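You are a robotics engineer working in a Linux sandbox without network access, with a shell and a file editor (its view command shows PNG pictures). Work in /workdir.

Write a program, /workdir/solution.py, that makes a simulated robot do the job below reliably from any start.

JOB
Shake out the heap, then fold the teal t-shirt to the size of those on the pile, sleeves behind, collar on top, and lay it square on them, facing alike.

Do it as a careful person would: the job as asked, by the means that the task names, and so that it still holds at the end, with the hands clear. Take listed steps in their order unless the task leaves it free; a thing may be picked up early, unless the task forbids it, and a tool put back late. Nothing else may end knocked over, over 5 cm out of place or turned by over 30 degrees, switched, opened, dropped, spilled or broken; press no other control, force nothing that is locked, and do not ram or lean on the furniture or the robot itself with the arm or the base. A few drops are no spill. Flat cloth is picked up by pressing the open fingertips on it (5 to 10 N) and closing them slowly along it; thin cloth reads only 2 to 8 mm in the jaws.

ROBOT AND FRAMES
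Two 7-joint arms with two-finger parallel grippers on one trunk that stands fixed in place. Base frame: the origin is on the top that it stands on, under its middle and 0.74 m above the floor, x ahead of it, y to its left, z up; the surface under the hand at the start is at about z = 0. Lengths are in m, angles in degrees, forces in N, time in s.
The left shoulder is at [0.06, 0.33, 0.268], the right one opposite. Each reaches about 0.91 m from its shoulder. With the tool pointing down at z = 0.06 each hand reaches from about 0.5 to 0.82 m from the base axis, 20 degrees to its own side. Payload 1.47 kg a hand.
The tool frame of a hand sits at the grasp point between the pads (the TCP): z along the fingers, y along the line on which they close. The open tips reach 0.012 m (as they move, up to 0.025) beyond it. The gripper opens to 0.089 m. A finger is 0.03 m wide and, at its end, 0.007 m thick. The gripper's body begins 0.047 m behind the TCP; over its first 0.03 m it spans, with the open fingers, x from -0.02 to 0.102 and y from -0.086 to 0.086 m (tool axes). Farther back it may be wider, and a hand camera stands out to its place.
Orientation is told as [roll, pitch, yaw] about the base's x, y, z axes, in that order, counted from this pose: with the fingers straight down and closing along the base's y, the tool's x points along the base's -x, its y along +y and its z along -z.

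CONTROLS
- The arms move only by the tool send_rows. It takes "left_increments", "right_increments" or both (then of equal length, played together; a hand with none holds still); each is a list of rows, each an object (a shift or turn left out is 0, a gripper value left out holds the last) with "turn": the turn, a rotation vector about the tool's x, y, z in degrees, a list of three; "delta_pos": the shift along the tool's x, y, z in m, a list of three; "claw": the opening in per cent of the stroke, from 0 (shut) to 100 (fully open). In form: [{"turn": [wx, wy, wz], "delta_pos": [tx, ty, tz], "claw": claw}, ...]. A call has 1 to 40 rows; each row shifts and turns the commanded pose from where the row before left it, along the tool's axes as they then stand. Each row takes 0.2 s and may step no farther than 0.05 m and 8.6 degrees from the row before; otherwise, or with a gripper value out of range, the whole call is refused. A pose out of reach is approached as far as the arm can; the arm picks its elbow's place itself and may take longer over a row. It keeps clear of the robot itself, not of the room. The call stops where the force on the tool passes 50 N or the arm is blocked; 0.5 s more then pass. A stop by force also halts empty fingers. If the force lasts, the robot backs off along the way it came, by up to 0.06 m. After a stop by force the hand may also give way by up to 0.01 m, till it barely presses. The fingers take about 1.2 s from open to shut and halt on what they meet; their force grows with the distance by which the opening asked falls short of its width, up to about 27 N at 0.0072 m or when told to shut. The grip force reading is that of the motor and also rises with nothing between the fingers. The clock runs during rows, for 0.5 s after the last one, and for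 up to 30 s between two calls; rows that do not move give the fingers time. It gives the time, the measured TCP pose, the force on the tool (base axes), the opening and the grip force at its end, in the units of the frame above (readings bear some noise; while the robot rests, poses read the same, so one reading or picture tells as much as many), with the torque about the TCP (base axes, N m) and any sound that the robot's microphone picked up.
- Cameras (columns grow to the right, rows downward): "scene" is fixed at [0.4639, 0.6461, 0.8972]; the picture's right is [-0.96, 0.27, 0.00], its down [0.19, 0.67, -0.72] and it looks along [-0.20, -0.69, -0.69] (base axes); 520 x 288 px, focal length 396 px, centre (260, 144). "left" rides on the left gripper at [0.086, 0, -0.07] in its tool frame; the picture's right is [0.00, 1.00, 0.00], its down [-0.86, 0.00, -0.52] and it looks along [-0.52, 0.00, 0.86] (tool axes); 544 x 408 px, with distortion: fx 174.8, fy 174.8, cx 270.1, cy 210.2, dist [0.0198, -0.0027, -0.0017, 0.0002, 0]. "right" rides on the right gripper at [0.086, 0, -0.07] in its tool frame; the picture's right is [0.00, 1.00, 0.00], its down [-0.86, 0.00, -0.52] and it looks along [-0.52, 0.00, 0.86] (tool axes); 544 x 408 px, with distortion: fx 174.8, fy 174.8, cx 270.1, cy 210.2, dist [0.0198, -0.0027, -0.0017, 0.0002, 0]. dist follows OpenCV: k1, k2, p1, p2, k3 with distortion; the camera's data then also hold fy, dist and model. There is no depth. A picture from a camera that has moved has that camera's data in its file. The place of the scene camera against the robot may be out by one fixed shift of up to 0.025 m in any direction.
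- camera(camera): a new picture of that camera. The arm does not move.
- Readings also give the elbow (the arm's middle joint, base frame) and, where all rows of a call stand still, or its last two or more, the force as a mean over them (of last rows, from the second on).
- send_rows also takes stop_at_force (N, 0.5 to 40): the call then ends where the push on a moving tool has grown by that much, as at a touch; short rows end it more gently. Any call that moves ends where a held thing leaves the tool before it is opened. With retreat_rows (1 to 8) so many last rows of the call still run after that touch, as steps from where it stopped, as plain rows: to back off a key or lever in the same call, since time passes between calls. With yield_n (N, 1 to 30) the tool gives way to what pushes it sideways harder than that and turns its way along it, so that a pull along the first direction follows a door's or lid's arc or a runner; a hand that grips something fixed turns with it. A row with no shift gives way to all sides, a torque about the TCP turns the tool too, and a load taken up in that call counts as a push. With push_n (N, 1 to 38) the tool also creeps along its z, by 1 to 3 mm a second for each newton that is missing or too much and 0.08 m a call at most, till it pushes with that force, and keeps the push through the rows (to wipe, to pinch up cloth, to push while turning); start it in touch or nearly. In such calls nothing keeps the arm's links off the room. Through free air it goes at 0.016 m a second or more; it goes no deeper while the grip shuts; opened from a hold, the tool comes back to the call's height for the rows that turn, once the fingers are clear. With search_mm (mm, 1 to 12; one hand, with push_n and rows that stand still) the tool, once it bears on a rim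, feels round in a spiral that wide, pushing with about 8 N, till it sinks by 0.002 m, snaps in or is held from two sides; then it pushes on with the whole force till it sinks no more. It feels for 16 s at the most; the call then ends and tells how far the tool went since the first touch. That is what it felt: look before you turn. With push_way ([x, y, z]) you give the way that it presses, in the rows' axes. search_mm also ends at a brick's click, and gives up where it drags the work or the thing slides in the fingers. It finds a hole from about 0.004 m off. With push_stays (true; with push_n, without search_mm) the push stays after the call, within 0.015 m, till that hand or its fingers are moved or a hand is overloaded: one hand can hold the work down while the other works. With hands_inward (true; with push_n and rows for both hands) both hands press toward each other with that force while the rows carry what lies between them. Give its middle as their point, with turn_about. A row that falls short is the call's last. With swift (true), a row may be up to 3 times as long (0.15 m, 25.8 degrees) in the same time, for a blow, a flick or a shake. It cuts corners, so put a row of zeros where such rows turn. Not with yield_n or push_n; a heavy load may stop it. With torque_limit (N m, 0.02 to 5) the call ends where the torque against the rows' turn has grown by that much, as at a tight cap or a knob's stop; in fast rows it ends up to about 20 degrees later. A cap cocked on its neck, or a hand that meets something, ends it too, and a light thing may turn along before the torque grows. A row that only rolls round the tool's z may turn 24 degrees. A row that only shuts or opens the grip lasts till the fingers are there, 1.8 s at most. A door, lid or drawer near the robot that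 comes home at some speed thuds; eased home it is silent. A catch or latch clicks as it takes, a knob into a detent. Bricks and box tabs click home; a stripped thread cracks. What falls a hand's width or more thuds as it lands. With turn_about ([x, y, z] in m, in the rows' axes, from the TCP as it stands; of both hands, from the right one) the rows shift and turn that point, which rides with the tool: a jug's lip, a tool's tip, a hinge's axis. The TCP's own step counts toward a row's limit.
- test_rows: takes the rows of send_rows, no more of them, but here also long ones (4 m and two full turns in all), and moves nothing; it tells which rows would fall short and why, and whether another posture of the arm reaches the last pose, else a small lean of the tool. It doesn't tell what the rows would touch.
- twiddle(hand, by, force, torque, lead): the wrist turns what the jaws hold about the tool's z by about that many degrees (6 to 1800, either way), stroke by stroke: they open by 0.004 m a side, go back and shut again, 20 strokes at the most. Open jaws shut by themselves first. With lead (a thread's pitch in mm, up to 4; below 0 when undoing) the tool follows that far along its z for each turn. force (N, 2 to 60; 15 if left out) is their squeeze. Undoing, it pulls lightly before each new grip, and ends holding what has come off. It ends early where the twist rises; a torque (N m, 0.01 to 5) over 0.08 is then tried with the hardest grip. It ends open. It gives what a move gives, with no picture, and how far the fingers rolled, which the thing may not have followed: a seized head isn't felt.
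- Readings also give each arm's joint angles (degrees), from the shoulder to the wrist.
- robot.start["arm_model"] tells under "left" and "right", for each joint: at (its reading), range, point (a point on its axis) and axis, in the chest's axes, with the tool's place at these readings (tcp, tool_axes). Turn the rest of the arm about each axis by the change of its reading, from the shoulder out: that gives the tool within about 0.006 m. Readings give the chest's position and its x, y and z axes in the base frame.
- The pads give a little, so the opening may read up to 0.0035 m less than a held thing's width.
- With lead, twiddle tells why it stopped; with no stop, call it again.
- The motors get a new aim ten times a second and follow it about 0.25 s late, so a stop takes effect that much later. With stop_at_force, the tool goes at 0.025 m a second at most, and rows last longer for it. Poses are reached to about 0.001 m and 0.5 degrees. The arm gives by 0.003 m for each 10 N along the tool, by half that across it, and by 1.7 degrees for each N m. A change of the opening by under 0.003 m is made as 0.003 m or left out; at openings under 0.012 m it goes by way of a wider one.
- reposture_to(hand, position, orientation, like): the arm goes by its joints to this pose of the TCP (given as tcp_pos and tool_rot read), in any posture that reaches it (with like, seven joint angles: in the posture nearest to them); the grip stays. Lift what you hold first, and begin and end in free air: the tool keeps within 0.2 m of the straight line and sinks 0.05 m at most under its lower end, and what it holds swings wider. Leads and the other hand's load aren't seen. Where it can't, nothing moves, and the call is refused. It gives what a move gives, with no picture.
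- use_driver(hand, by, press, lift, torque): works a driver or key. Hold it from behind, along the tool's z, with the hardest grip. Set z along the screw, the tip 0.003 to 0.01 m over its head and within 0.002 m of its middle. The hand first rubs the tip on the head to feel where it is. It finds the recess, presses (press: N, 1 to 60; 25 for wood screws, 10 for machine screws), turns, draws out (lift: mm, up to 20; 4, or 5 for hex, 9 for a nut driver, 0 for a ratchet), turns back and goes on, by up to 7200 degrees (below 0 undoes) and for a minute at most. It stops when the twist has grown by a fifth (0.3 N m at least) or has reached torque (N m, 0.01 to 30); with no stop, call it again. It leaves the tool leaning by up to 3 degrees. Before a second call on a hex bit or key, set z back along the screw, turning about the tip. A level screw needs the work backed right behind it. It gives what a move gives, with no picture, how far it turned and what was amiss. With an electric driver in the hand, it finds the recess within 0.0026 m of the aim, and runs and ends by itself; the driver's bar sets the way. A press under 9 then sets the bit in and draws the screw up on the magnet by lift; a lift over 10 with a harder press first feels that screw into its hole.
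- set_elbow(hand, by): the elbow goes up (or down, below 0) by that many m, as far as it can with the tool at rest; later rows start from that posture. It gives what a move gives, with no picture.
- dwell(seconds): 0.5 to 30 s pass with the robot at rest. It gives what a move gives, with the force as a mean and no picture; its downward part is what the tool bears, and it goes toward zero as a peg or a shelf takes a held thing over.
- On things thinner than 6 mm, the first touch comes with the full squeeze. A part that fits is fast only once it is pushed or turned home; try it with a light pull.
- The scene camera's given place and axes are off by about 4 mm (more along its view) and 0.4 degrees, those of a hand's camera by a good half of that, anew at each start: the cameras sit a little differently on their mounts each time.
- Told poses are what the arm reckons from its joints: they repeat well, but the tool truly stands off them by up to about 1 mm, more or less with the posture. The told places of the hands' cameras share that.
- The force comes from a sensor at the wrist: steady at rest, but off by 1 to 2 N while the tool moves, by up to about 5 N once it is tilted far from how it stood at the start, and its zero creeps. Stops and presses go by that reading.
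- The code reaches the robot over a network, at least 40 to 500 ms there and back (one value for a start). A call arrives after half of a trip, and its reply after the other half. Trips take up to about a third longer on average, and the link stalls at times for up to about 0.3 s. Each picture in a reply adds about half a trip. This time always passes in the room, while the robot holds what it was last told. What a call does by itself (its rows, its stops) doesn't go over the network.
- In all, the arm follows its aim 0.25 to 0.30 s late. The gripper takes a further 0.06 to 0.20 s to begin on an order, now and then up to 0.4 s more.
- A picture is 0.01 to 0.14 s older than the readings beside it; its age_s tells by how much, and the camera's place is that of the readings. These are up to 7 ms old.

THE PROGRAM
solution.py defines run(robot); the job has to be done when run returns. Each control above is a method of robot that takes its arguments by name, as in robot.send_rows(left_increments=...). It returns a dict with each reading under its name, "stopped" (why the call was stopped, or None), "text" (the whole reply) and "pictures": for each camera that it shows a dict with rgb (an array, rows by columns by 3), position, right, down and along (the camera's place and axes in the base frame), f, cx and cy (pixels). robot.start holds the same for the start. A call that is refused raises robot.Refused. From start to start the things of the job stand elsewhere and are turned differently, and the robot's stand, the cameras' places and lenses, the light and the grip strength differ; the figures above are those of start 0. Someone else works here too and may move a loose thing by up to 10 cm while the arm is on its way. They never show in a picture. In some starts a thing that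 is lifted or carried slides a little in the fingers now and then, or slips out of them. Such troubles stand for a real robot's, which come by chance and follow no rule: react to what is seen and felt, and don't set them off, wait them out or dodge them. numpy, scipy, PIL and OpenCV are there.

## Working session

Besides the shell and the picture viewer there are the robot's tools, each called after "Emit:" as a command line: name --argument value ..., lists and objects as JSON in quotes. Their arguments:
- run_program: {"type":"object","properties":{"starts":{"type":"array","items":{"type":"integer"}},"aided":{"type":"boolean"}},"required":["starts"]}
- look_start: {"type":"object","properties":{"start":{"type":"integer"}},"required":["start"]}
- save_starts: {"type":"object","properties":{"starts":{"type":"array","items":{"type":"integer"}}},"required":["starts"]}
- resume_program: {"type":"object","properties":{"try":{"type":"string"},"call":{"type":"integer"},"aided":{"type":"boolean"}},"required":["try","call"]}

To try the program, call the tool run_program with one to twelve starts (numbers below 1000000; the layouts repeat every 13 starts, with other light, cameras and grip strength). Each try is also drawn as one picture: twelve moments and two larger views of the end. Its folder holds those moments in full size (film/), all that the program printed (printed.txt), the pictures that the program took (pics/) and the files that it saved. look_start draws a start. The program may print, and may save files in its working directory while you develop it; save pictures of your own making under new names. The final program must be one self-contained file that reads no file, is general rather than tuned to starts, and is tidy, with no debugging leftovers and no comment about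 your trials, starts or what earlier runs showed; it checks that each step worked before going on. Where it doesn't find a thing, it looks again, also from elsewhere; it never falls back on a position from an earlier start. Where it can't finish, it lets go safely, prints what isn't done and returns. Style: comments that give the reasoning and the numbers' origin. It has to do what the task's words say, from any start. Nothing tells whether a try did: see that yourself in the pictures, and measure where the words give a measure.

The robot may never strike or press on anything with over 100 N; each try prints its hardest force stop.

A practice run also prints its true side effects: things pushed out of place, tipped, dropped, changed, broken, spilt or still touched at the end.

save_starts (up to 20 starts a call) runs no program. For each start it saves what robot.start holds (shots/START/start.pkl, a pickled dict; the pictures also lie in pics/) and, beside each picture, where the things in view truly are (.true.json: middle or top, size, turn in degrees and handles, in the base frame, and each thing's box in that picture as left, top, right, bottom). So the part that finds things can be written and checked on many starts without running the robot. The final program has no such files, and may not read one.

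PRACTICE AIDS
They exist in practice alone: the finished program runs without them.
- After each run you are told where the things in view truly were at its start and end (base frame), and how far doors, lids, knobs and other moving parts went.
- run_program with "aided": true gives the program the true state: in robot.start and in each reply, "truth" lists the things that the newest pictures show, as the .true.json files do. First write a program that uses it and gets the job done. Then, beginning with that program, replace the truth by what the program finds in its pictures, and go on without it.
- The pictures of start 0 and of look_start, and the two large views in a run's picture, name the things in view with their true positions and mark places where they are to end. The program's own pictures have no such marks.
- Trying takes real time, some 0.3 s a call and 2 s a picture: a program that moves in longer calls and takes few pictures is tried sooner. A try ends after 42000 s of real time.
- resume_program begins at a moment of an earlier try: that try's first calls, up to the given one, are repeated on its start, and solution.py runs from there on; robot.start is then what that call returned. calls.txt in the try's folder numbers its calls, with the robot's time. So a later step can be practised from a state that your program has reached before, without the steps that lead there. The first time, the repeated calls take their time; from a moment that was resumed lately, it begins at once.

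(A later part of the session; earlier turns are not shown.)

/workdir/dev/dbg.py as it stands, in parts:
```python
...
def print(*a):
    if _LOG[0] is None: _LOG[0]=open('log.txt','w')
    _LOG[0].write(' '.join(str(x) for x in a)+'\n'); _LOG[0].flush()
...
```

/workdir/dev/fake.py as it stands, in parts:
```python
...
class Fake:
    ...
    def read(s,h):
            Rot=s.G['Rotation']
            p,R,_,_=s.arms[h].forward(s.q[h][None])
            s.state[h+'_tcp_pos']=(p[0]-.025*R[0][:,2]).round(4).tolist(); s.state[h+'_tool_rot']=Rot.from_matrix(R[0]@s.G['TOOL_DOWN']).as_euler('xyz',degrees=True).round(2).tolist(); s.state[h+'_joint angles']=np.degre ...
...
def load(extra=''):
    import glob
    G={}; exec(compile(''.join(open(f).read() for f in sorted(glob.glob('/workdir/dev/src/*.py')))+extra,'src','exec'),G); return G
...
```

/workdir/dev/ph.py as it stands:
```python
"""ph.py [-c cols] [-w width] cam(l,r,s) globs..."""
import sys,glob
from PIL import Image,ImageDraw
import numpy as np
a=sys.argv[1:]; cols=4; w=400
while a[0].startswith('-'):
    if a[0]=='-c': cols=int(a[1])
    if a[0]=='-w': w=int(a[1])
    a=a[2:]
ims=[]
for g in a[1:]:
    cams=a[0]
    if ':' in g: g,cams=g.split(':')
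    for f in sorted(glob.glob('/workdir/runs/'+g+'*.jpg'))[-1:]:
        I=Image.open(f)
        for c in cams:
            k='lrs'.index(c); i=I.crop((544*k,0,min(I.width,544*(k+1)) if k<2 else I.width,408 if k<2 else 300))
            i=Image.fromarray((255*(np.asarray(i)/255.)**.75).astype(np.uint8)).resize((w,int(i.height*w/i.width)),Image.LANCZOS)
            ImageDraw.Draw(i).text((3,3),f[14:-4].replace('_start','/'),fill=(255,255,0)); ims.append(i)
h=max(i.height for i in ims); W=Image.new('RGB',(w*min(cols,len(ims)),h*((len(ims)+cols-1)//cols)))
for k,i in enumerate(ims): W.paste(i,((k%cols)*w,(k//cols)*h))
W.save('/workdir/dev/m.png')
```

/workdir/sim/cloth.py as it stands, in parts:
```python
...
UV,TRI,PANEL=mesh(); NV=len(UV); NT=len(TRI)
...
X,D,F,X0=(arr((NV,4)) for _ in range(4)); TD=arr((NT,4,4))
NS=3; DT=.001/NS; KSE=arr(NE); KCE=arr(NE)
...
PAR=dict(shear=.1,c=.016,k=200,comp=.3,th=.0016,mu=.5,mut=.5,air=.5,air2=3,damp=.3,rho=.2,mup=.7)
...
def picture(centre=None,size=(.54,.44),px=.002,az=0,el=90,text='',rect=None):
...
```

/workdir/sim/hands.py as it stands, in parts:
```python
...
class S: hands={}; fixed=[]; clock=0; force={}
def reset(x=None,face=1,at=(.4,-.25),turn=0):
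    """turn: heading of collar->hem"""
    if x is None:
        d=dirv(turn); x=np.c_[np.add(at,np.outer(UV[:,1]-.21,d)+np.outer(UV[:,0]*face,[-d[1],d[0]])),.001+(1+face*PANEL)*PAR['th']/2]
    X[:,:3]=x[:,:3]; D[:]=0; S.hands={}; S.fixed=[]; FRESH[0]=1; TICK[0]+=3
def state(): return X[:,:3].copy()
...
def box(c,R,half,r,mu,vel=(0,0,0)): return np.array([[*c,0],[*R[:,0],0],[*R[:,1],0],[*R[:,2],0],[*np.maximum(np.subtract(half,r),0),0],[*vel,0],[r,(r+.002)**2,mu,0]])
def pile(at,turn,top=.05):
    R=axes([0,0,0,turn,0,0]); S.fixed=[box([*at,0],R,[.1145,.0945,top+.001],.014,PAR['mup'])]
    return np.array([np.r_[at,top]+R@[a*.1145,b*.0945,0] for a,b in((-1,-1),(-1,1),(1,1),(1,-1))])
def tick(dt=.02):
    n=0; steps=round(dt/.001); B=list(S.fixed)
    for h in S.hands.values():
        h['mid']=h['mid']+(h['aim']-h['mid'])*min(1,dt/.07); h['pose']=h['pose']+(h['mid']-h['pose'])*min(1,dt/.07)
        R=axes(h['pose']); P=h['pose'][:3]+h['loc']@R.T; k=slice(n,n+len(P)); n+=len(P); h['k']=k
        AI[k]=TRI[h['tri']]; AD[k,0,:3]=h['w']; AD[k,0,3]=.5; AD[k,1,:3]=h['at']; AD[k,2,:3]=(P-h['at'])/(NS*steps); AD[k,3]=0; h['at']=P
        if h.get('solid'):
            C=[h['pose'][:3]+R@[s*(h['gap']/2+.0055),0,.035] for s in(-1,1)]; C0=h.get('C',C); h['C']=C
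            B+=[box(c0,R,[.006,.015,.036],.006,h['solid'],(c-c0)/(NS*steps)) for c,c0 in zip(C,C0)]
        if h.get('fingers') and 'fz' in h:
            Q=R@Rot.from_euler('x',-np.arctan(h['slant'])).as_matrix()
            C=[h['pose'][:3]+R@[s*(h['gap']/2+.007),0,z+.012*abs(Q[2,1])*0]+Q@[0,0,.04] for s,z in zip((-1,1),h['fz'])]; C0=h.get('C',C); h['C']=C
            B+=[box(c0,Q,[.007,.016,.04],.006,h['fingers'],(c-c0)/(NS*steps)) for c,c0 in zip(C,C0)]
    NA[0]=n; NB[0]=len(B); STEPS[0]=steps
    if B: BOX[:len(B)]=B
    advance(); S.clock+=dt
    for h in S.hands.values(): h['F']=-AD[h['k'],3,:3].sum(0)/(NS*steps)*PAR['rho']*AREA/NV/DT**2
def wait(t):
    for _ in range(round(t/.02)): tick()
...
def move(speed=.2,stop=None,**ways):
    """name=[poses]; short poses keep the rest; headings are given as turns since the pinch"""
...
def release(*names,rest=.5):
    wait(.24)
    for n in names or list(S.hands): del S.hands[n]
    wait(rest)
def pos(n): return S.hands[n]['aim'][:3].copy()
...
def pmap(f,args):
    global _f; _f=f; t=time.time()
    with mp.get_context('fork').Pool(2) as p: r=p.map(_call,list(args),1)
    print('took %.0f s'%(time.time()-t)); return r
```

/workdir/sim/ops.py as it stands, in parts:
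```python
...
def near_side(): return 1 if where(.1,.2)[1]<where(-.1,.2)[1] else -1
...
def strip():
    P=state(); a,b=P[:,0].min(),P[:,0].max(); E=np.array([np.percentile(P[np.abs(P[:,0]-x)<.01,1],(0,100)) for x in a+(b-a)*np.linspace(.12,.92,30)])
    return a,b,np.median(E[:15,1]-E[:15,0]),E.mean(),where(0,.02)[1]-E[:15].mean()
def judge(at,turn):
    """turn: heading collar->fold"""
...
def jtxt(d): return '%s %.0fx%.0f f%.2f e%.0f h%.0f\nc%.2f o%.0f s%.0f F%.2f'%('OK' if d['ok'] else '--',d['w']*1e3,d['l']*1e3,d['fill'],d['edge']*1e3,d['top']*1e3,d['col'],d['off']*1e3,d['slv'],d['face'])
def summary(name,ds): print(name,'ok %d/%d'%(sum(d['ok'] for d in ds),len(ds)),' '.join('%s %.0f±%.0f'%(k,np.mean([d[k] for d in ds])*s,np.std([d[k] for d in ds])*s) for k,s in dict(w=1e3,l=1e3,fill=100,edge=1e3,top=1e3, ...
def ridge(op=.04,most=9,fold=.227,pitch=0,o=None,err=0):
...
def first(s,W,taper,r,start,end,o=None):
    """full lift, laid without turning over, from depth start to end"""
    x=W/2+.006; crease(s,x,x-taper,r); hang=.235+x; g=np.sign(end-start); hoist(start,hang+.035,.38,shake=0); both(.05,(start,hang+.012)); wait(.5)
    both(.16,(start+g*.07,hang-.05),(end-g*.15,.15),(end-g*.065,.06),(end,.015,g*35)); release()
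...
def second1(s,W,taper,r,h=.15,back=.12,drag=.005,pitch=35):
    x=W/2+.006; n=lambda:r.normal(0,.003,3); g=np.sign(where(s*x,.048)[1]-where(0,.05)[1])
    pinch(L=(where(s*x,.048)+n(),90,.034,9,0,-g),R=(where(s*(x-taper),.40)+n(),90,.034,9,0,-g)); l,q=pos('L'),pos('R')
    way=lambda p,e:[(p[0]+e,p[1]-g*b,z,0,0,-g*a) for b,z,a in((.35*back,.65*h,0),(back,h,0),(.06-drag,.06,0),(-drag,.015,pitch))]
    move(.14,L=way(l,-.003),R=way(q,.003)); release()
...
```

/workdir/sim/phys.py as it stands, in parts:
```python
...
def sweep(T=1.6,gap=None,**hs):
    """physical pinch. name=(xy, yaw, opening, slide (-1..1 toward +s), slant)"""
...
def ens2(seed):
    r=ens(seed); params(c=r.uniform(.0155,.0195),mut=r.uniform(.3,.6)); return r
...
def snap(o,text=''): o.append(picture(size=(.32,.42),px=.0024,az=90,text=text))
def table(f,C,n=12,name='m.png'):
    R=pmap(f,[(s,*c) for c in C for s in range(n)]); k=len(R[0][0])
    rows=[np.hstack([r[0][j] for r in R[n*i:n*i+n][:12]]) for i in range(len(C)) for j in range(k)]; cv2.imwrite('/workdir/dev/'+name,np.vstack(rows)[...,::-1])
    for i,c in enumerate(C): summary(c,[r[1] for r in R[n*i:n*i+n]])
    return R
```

```bash
cd /workdir/dev; python3 t25.py 014 2>&1 | sed 's/\. / /g; s/\.\]/]/g; s/  */ /g' | cut -c1-150
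```

```text
014_start26 strip [ 22 431 6] [ -6 406 11] [ 2 81 12] [-35 82 1] [6 5 2]
 hump | [ 21 427 7] [ -5 391 8] [ 1 88 12] [-36 92 1] [ 0 14 2] [ 1 227 23] gap 88.0
 gathered [ 16 436 7] [ -6 386 7] [ -7 154 13] [-42 161 1] [-13 83 6] [ 3 266 8] gap 7.6
 hang [ 16 436 7] [ -6 386 7] [ -7 154 13] [-42 161 1] [-13 83 6]
 lifted [ 59 302 7] [ -6 291 69] [ 13 256 71] [ 3 274 59] [ -8 233 15] [ 3 269 199] gap 7.2
 (lifted) [ 6 763 51] [ -8 818 99] [-37 804 102] [-22 809 84] [-54 827 47]
014_start28 strip [ 60 419 2] [-71 417 6] [ 18 100 5] [-47 108 1] [-2 12 11]
 hump | [ 52 410 2] [-58 399 14] [ 17 111 5] [-48 122 1] [-11 26 10] [ 6 227 24] gap 79.6
 gathered [ 47 419 2] [-52 397 15] [ 8 178 5] [-53 200 1] [-34 100 16] [ 7 263 10] gap 7.3
 hang [ 47 419 2] [-52 397 15] [ 8 178 5] [-53 200 1] [-34 100 16]
 lifted [ 3 296 9] [-34 318 51] [ 6 238 74] [ -7 257 49] [-40 239 30] [ 7 264 196] gap 6.8
 (lifted) [-67 745 51] [-28 777 69] [-97 745 105] [-89 746 62] [-107 789 63]
014_start29 strip [ 15 432 2] [ -2 425 2] [ 60 103 1] [ 9 92 5] [-2 10 2]
 hump | [ 7 413 2] [ -4 400 2] [ 54 118 1] [ 2 113 5] [-17 32 2] [ 3 229 23] gap 80.1
 gathered [ 5 417 2] [ -6 401 2] [ 49 176 1] [ -3 176 5] [-34 99 10] [ 3 265 9] gap 9.2
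 hang [ 5 417 2] [ -6 401 2] [ 49 176 1] [ -3 176 5] [-34 99 10]
 lifted [ 6 272 36] [ -7 293 47] [ 54 260 88] [ -8 262 103] [-10 215 35] [ 3 266 197] gap 9.2
 (lifted) [204 749 59] [222 762 70] [183 696 116] [199 762 127] [151 763 62]
014_start30 strip [ 50 429 2] [-19 417 2] [38 95 1] [-33 81 6] [1 1 2]
 hump | [ 47 420 2] [-17 398 2] [ 37 111 1] [-37 104 6] [-10 23 2] [ 3 228 22] gap 80.3
 gathered [ 48 422 2] [-17 396 2] [ 34 177 1] [-39 177 6] [-18 94 2] [ 2 262 7] gap 8.1
 hang [ 48 422 2] [-17 396 2] [ 34 177 1] [-39 177 6] [-18 94 2]
 lifted [ 18 305 2] [ -3 252 47] [ 29 252 81] [-48 241 104] [-34 208 37] [ 1 263 196] gap 7.8
 (lifted) [161 740 53] [135 730 66] [145 700 97] [112 769 127] [ 85 742 62]
014_start31 strip [ 33 427 6] [-37 417 2] [43 93 1] [-24 100 5] [-1 -0 2]
 gathered [ 35 383 5] [-26 398 2] [ 39 125 1] [-28 119 5] [15 27 2] [-12 214 12] gap 8.2
 hang [ 35 383 5] [-26 398 2] [ 39 125 1] [-28 119 5] [15 27 2]
 lifted [ 31 218 25] [ 6 294 2] [-26 223 1] [-27 205 75] [ 29 184 8] [-11 215 204] gap 7.1
 (lifted) [ 78 567 54] [109 536 51] [ 65 623 21] [ 78 618 106] [ 38 562 44]
014_start32 strip [ 28 422 2] [-44 421 11] [14 89 5] [-11 109 1] [-2 1 2]
 hump | [ 25 405 2] [-34 404 15] [14 95 5] [-12 116 1] [-10 14 2] [ 9 226 26] gap 87.7
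 gathered [ 24 412 2] [-29 407 17] [ 16 171 6] [ -7 196 1] [-19 95 12] [ 15 267 11] gap 4.7
 hang [ 24 412 2] [-29 407 17] [ 16 171 6] [ -7 196 1] [-19 95 12]
 lifted [ 17 289 34] [-30 307 40] [ 47 252 82] [ 29 274 62] [ 21 213 32] [ 16 268 200] gap 4.7
 (lifted) [-129 778 63] [-114 805 60] [-158 742 107] [-140 763 88] [-198 764 60]
014_start33 strip [ 29 432 2] [ 3 406 4] [14 94 8] [-19 106 6] [5 2 2]
 hump | [ 30 428 2] [ -4 393 2] [ 9 105 8] [-22 119 6] [-5 16 2] [ 3 226 24] gap 87.5
 gathered [ 24 439 2] [ -8 400 2] [ -4 179 8] [-32 198 7] [-42 97 3] [ 1 270 9] gap 8.1
 hang [ 24 439 2] [ -8 400 2] [ -4 179 8] [-32 198 7] [-42 97 2]
 lifted [-31 331 7] [ 20 284 62] [ 40 253 78] [112 276 11] [-16 250 9] [ 1 270 200] gap 7.6
 (lifted) [-74 497 49] [-90 544 82] [-106 524 98] [-46 470 26] [-131 567 33]
014_start34 strip [ 59 425 14] [-29 399 3] [13 89 5] [-55 84 1] [-5 7 2]
 hump | [ 56 416 15] [-29 387 5] [ 13 102 5] [-56 98 1] [-9 23 2] [ 8 229 28] gap 88.3
 gathered [ 52 428 15] [-19 387 10] [ 10 173 5] [-58 179 1] [-28 102 9] [ 13 268 13] gap 8.0
 hang [ 52 428 15] [-19 387 10] [ 10 173 5] [-58 179 1] [-28 102 9]
 lifted [ 3 279 3] [-27 261 43] [-15 244 78] [ 19 302 6] [-77 231 52] [ 14 270 202] gap 7.2
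 (lifted) [-200 599 48] [-188 659 61] [-205 657 99] [-137 560 51] [-211 716 72]
014_start35 strip [ 13 441 5] [-14 422 2] [30 86 5] [-35 114 3] [ 4 11 2]
 hump | [ 12 426 5] [-15 403 2] [28 99 5] [-35 132 3] [-6 28 2] [ 9 229 27] gap 80.0
 gathered [ 13 432 6] [-14 402 2] [ 25 166 5] [-32 203 3] [-17 98 2] [ 14 265 12] gap 7.7
 hang [ 13 432 6] [-14 402 2] [ 25 166 5] [-32 203 3] [-17 98 2]
 lifted [ 10 338 2] [ -5 260 45] [ 34 247 73] [ 31 276 8] [-43 231 33] [ 15 266 199] gap 7.1
 (lifted) [-116 588 52] [-203 613 73] [-189 581 99] [-99 514 23] [-234 646 64]
014_start36 strip [ 16 420 2] [-13 414 2] [14 92 15] [-46 81 1] [ 3 -4 2]
 hump | [ 14 409 2] [-13 404 2] [ 14 107 16] [-45 95 1] [ 2 10 2] [ 2 228 23] gap 87.6
 gathered [ 16 411 2] [ -8 407 2] [ 16 184 15] [-43 173 1] [ 2 87 8] [ 8 275 8] gap 9.6
 lifted [ 8 312 57] [ -3 310 58] [ 12 264 95] [ -8 286 62] [ 21 217 16] [ 6 274 200] gap 9.6
 (lifted) [ -16 -272 80] [ -19 -277 82] [ 23 -275 124] [ 6 -290 88] [ 74 -275 49]
014_start37 strip [ 58 428 2] [-47 410 6] [46 81 1] [ -2 106 5] [21 9 2]
 gathered [ 46 405 2] [-36 382 5] [ 40 112 1] [ -4 143 5] [ 3 47 7] [ 0 216 5] gap 6.7
 hang [ 46 405 2] [-36 382 5] [ 40 112 1] [ -4 143 5] [ 3 47 7]
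014_start37 strip [ 38 423 2] [-63 404 4] [15 74 5] [-44 99 1] [21 7 2]
 gathered [ 27 406 2] [-66 358 4] [ 4 103 5] [-49 140 1] [-11 40 8] [ 3 216 12] gap 8.4
 lifted [ 36 210 7] [-41 201 46] [ 35 187 76] [ 6 185 58] [ 17 150 35] [ 3 216 208] gap 7.9
```

```bash
cd /workdir/dev; python3 ph.py -c 4 -w 440 lr '014_start36/v*hump' '014_start36/v*gathered' '014_start36/v*lifted' '014_start36/v*over_pile:rs' '014_start30/v*hump' '014_start30/v*gathered' '014_start30/v*lifted' '014_start30/v*over_pile:rs'
```

```text
(no output)
```

View /workdir/dev/m.png

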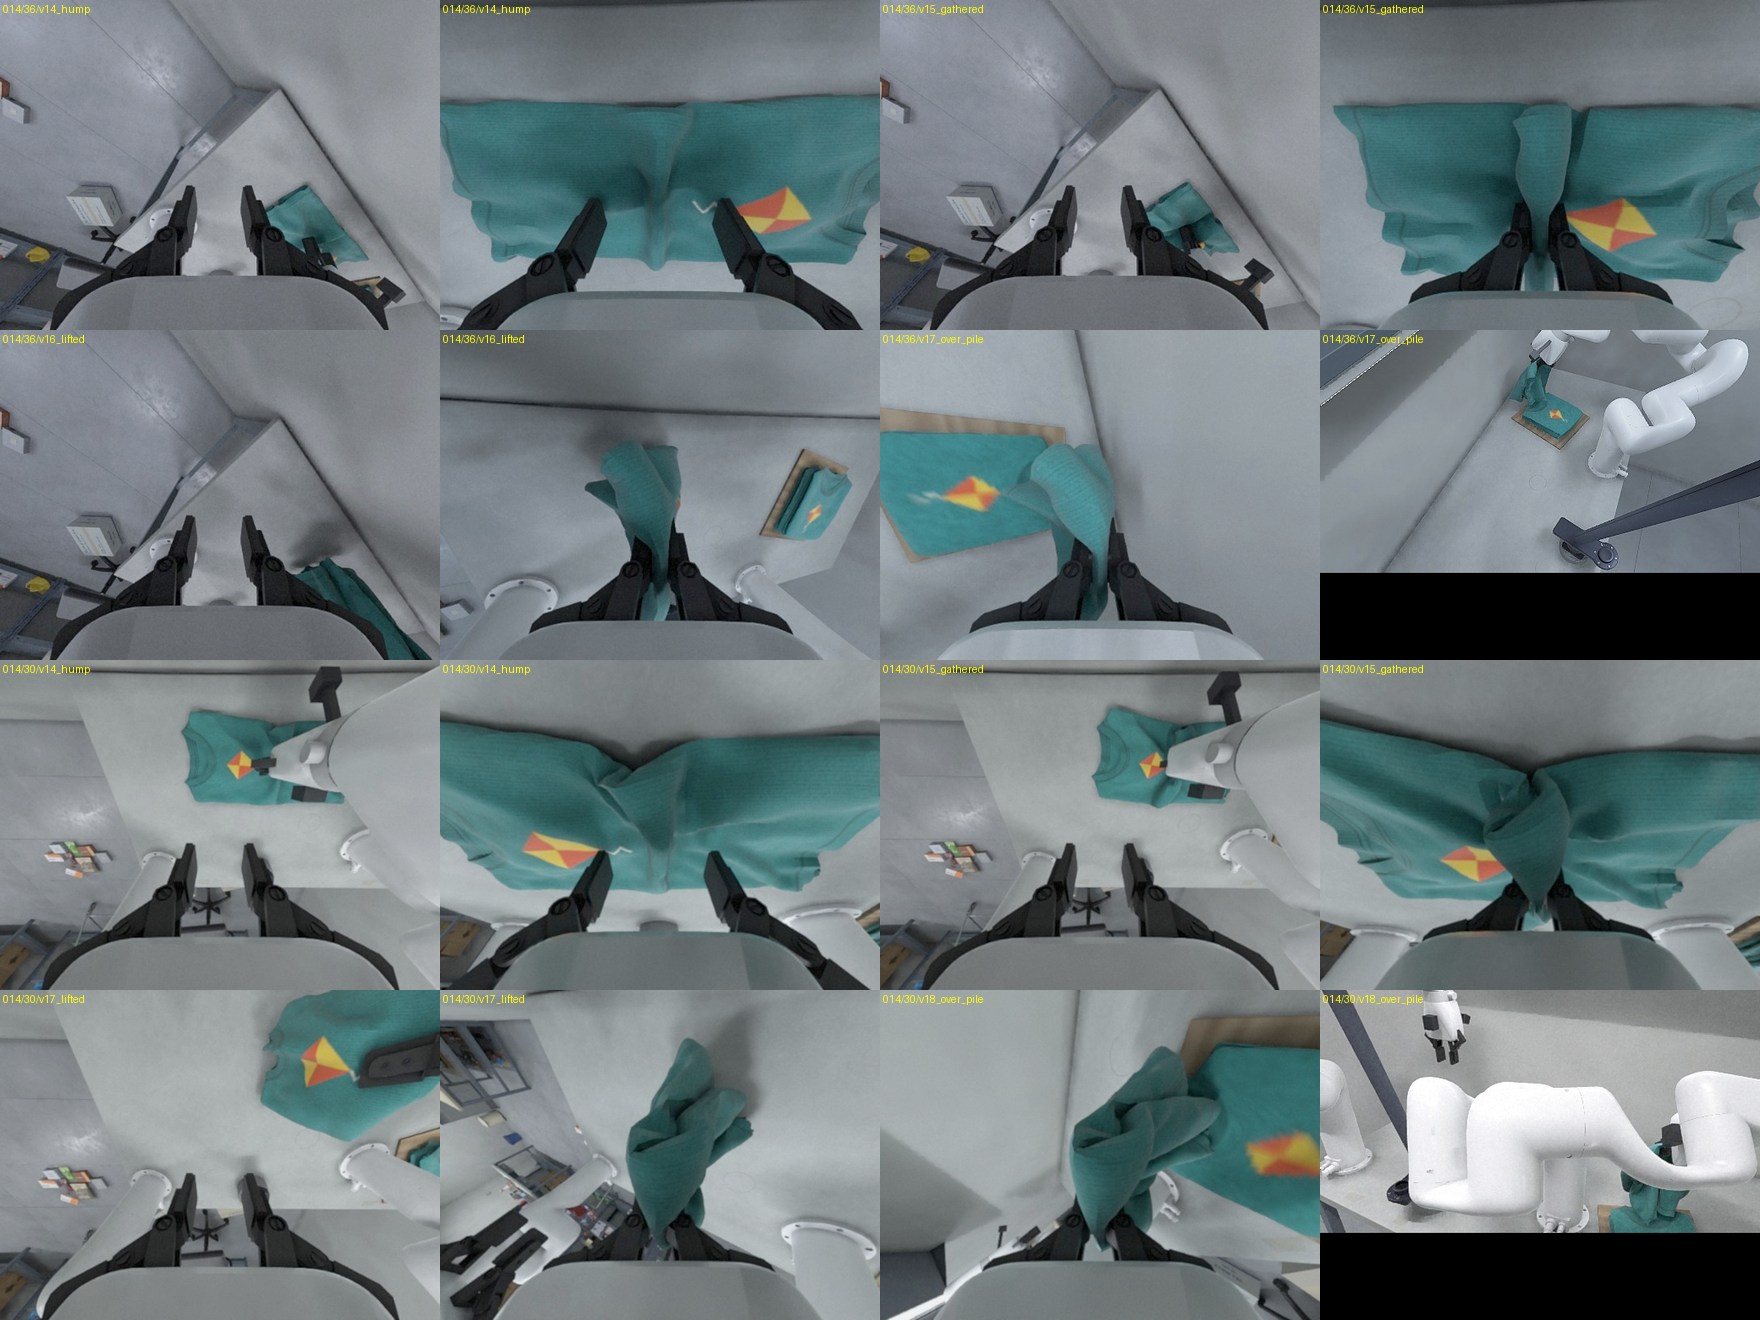

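```bash
cd /workdir/runs; ls 014_start36/film 014_start36/pics | head -40; python3 - <<'E'
from PIL import Image
ims=[Image.open(f'/workdir/runs/014_start{s}/film.png') for s in(36,26)]
print(ims[0].size)
w,h=ims[0].size
W=Image.new('RGB',(w,2*(h*45//100)))
for k,i in enumerate(ims): W.paste(i.crop((0,h-h*45//100,w,h)),(0,k*(h*45//100)))
W.save('/workdir/dev/m.png')
E
```

```text
014_start36/film:
00_0s.png
01_27s.png
02_55s.png
03_77s.png
04_100s.png
05_129s.png
06_161s.png
07_201s.png
08_247s.png
09_295s.png
10_354s.png
11_381s.png

014_start36/pics:
000_left.json
000_left.png
000_right.json
000_right.png
000_scene.json
000_scene.png
007_left.json
007_left.png
008_right.json
008_right.png
011_right.json
011_right.png
013_right.json
013_right.png
017_left.json
017_left.png
018_right.json
018_right.png
031_right.json
031_right.png
051_left.json
051_left.png
052_right.json
052_right.png
066_right.json
(1280, 1000)
```

View /workdir/dev/m.png

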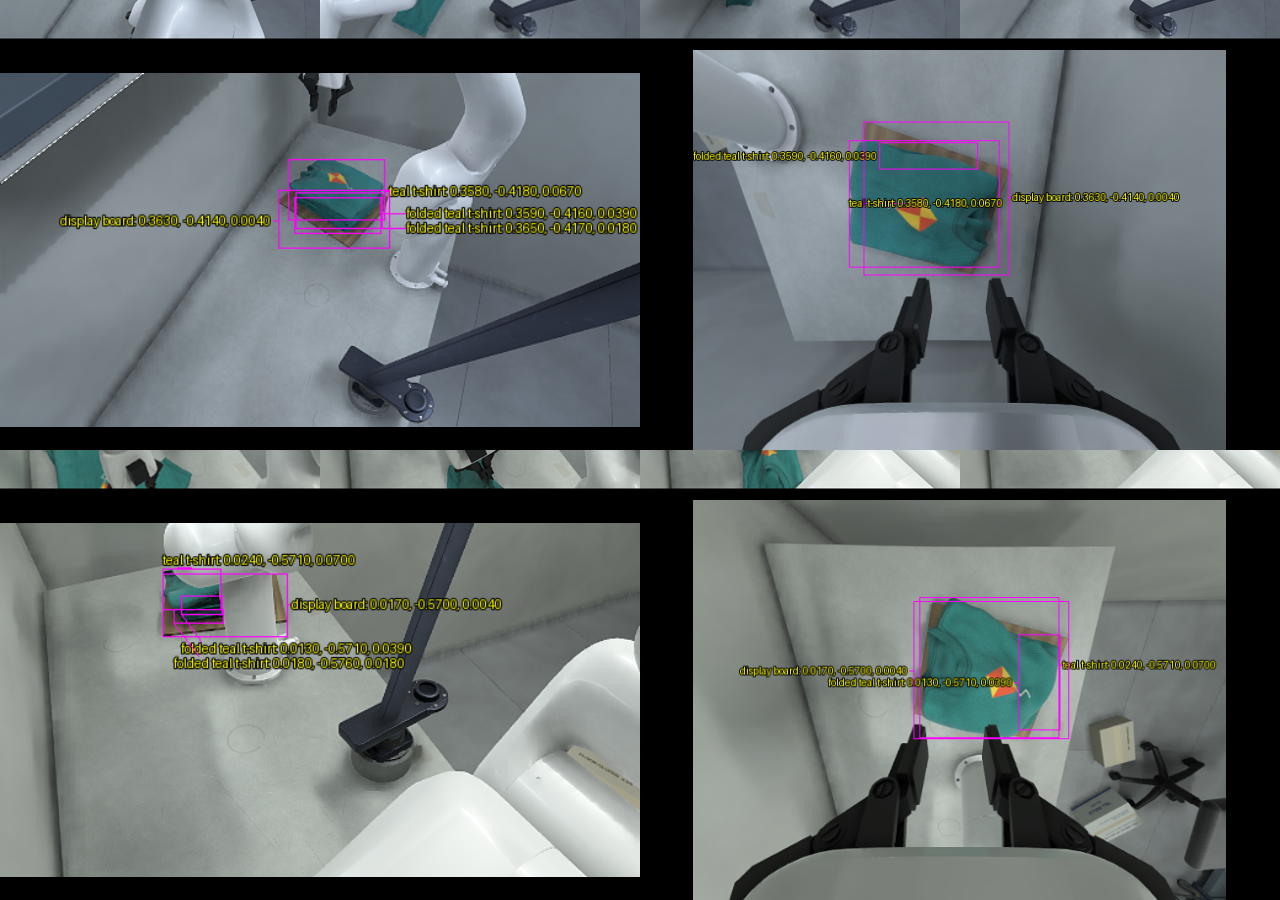

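```bash
cd /workdir/sim; python3 - <<'E'
s=open('hands.py').read()
a="""            B+=[box(c0,Q,[.007,.016,.04],.006,h['fingers'],(c-c0)/(NS*steps)) for c,c0 in zip(C,C0)]
"""
assert a in s
s=s.replace(a,a+"""            c=h['pose'][:3]+Q@[0,0,.097]; c0=h.get('C2',c); h['C2']=c; B+=[box(c0,Q,[.05,.02,.02],.008,.3,(c-c0)/(NS*steps))]
""")
open('hands.py','w').write(s)
E
cat >> phys.py <<'E'
def letgo(name,op,T=1.0):
    h=S.hands[name]; wait(.2)
    for k in('loc','tri','w','at'): h[k]=h[k][:0]
    g=h['gap']
    for f in np.linspace(0,1,round(T/.02))[1:]: h['gap']=g+(op-g)*f; tick()
def regather(op,slide=0,lift=.02,shift=0):
    p=pos('R'); move(R=[(*p[:2],lift)]); letgo('R',op); move(.1,R=[(p[0]+shift,p[1],lift),(p[0]+shift,p[1],.004)]); wait(.2); del S.hands['R']
    sweep(R=((p[0]+shift,p[1]),0,op,slide,0))
def held():
    h=S.hands['R']; m=UV[TRI[h['tri']]].mean(1); b=np.abs(m[:,0])<.05
    return np.percentile(m[b,1],(2,98)) if b.any() else (0,0)
def lay2(fold,lp=-45,mp_=-40,ep=-30,o=None,up=(-15,-30),endz=.07,wipe=.0):
    p=pos('R'); q=p[:2]; hang=p[0]-X[:,0].min(); yc,yh=held()
    move(.14,R=[(*q,hang*.55,0,up[0],0),(*q,hang+.04,0,up[1],0),(*q,hang+.09,0,lp,0)]); wait(.6); S.fixed=[box([*q,0],np.eye(3),[1,1,.051],.014,PAR['mup'])]
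    if o is not None: o.append(picture(size=(.32,.32),px=.0024,el=0,az=-90))
    move(.1,R=[(*q,hang+.06),(q[0]+hang/2,q[1],hang/2+.07,0,mp_,0),(q[0]+hang,q[1],endz,0,ep,0)])
    letgo('R',.03,.4); p=pos('R'); b=.06*np.array([-np.sin(np.radians(ep)),0,np.cos(np.radians(ep))])+[wipe,0,0]; move(.15,R=[p+b,p+b+[0,0,.06]]); release()
    at=(X[:,:2].min(0)+X[:,:2].max(0))/2; d=judge(at,0); d['cx']=at[0]-q[0]-hang; d['cy']=at[1]-q[1]; d['yc']=yc; d['yh']=yh; d['hang']=hang
    if o is not None: o.append(picture(at,(.32,.32),px=.0024,az=90,rect=pile(at,0),text=jtxt(d)))
    return d
E
sed -i 's/cx=1e3,cy=1e3).items()))/cx=1e3,cy=1e3,yc=1e3,yh=1e3,hang=1e3).items() if k in ds[0]))/' ops.py
cat > d5.py <<'E'
from phys import *
import os,sys
def mk(seed):
    r=ens2(seed); reset(face=1,at=(.42,-.26)); wait(.1); s=near_side(); W=.166+r.uniform(-.006,.006)
    first(s,W,.006,r,.04,.04+.32); second1(-s,W,.006,r,h=.153,back=.123); return state()
if not os.path.exists('strips6.pkl'): pickle.dump(pmap(mk,range(24)),open('strips6.pkl','wb'))
ST=pickle.load(open('strips6.pkl','rb'))
def run(seed,ops,fold,slide=0,kw={}):
    r=ens2(seed); reset(ST[seed]); wait(.1); o=[]
    a,b,w,y,_=strip(); y+=r.normal(0,.003)
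    sweep(R=((a+fold,y),0,ops[0],0,0),T=ops[0]*18)
    for k,op in enumerate(ops[1:]): regather(op,slide*(k==len(ops)-2))
    h=S.hands['R']; snap(o,'%d %s w%.3f\n%d %d'%(h['nl'],h['caught'],w,*np.multiply(held(),1e3)))
    d=lay2(fold,o=o,**kw); return o[::2],d
if __name__=='__main__': table(run,[((.04,.088),.215,1),((.088,.088),.215),((.06,.088),.215),((.088,.088),.215,1)])
E
timeout 570 python3 d5.py
```

```text
took 46 s
took 117 s
((0.04, 0.088), 0.215, 1) ok 1/12 w 216±29 l 216±6 fill 80±5 edge 17±11 top 100±5 col 85±16 off -18±15 slv 2±4 face 92±7 cx -74±6 cy 0±12 yc 170±0 yh 250±0 hang 178±1
((0.088, 0.088), 0.215) ok 8/12 w 181±9 l 211±7 fill 88±4 edge 8±3 top 97±11 col 88±10 off 0±7 slv 0±0 face 90±8 cx -47±7 cy 3±6 yc 138±4 yh 271±10 hang 148±4
((0.06, 0.088), 0.215) ok 5/12 w 199±32 l 216±7 fill 84±5 edge 14±12 top 100±7 col 76±32 off -12±22 slv 7±21 face 88±10 cx -66±11 cy -3±14 yc 164±7 yh 253±5 hang 172±5
((0.088, 0.088), 0.215, 1) ok 10/12 w 180±8 l 209±5 fill 89±3 edge 8±3 top 96±10 col 90±15 off 1±8 slv 0±0 face 93±4 cx -44±6 cy 1±6 yc 138±4 yh 272±7 hang 147±4
```

View /workdir/dev/m.png

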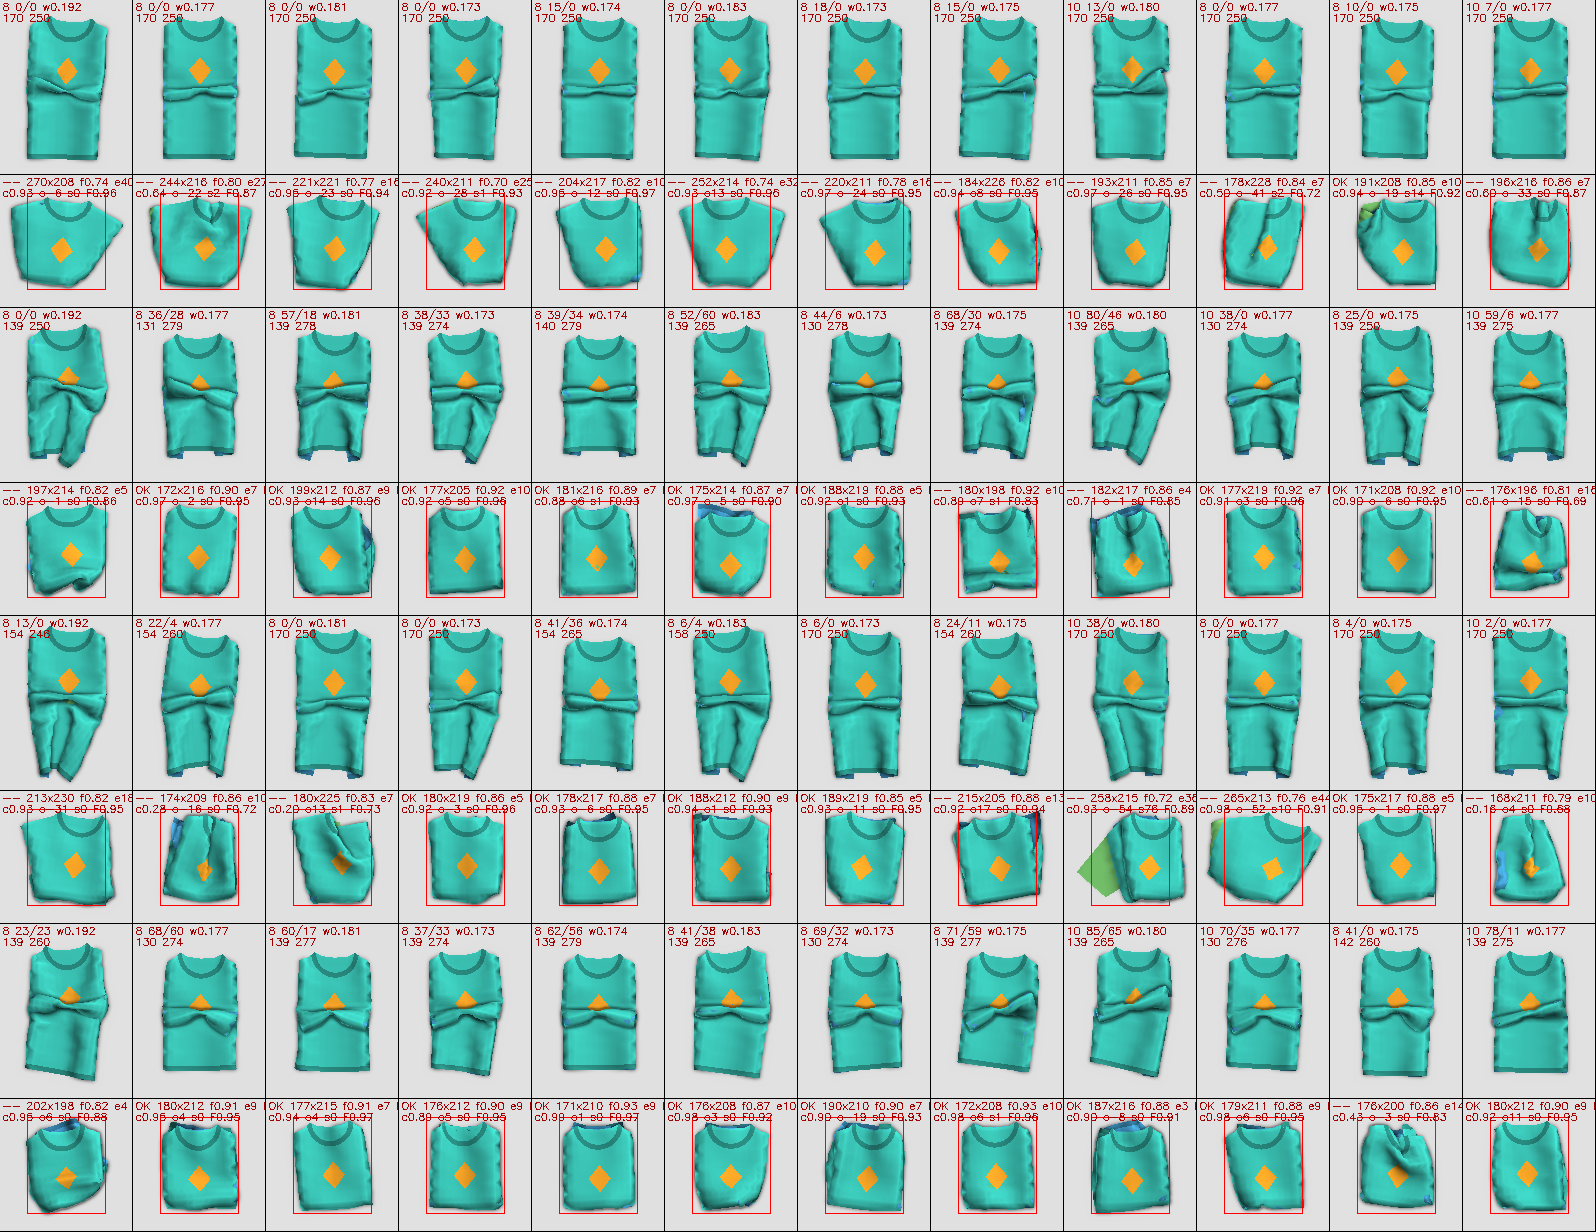

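```bash
cd /workdir/sim; cat > d6.py <<'E'
from phys import *
import os,sys
ST=pickle.load(open('strips6.pkl','rb'))
def run(seed,slides,fold,kw={},slant=0,lift=.02):
    r=ens2(seed); reset(ST[seed]); wait(.1); o=[]
    a,b,w,y,_=strip(); y+=r.normal(0,.003)-slant*.012
    sweep(R=((a+fold,y),0,.088,slides[0],slant))
    for s in slides[1:]:
        p=pos('R'); move(R=[(*p[:2],lift)]); letgo('R',.088); move(.1,R=[(*p[:2],.004)]); wait(.2); del S.hands['R']; sweep(R=(p[:2],0,.088,s,slant))
    h=S.hands['R']; snap(o,'%d %s w%.3f\n%d %d'%(h['nl'],h['caught'],w,*np.multiply(held(),1e3)))
    d=lay2(fold,o=o,**kw); return o[2:],d
LESS=dict(lp=-20,mp_=-15,ep=0,up=(0,-15)); NONE=dict(lp=0,mp_=0,ep=0,up=(0,0))
if __name__=='__main__': table(run,[((0,1),.225),((1,1),.225),((1,0),.225),((.5,1),.225),((0,1,1),.225),((1,1),.225,LESS),((1,1),.225,NONE),((1,1),.225,{},.2)],24)
E
timeout 575 python3 d6.py
```

```text
took 528 s
((0, 1), 0.225) ok 12/24 w 189±20 l 210±9 fill 87±4 edge 11±6 top 99±10 col 89±16 off -13±19 slv 5±16 face 92±7 cx -52±8 cy -3±9 yc 147±5 yh 273±12 hang 159±4
((1, 1), 0.225) ok 12/24 w 187±18 l 209±10 fill 88±4 edge 12±6 top 95±8 col 90±15 off -8±16 slv 3±15 face 93±7 cx -50±8 cy -1±10 yc 146±4 yh 287±9 hang 157±5
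((1, 0), 0.225) ok 14/24 w 181±8 l 213±10 fill 89±3 edge 9±4 top 99±11 col 89±8 off -4±13 slv 0±1 face 94±4 cx -48±8 cy -0±7 yc 146±4 yh 292±11 hang 158±5
((0.5, 1), 0.225) ok 19/24 w 182±11 l 213±9 fill 89±3 edge 9±4 top 97±11 col 93±4 off -5±13 slv 0±0 face 93±5 cx -50±7 cy 1±5 yc 147±4 yh 280±15 hang 158±4
((0, 1, 1), 0.225) ok 9/24 w 182±9 l 202±15 fill 86±3 edge 13±7 top 101±11 col 89±9 off -4±9 slv 0±1 face 83±14 cx -27±9 cy 3±7 yc 118±5 yh 303±12 hang 129±5
((1, 1), 0.225, {'lp': -20, 'mp_': -15, 'ep': 0, 'up': (0, -15)}) ok 10/24 w 186±11 l 210±11 fill 89±3 edge 10±5 top 98±13 col 90±12 off -4±9 slv 0±0 face 92±5 cx -51±9 cy 2±7 yc 146±4 yh 287±9 hang 157±5
((1, 1), 0.225, {'lp': 0, 'mp_': 0, 'ep': 0, 'up': (0, 0)}) ok 8/24 w 195±22 l 212±16 fill 87±5 edge 13±8 top 99±15 col 92±4 off -2±13 slv 1±3 face 92±5 cx -49±9 cy 1±9 yc 146±4 yh 287±9 hang 157±5
((1, 1), 0.225, {}, 0.2) ok 10/24 w 186±14 l 212±13 fill 88±5 edge 11±7 top 97±11 col 87±19 off -15±22 slv 4±16 face 90±9 cx -51±12 cy 6±6 yc 152±12 yh 292±6 hang 166±11
```

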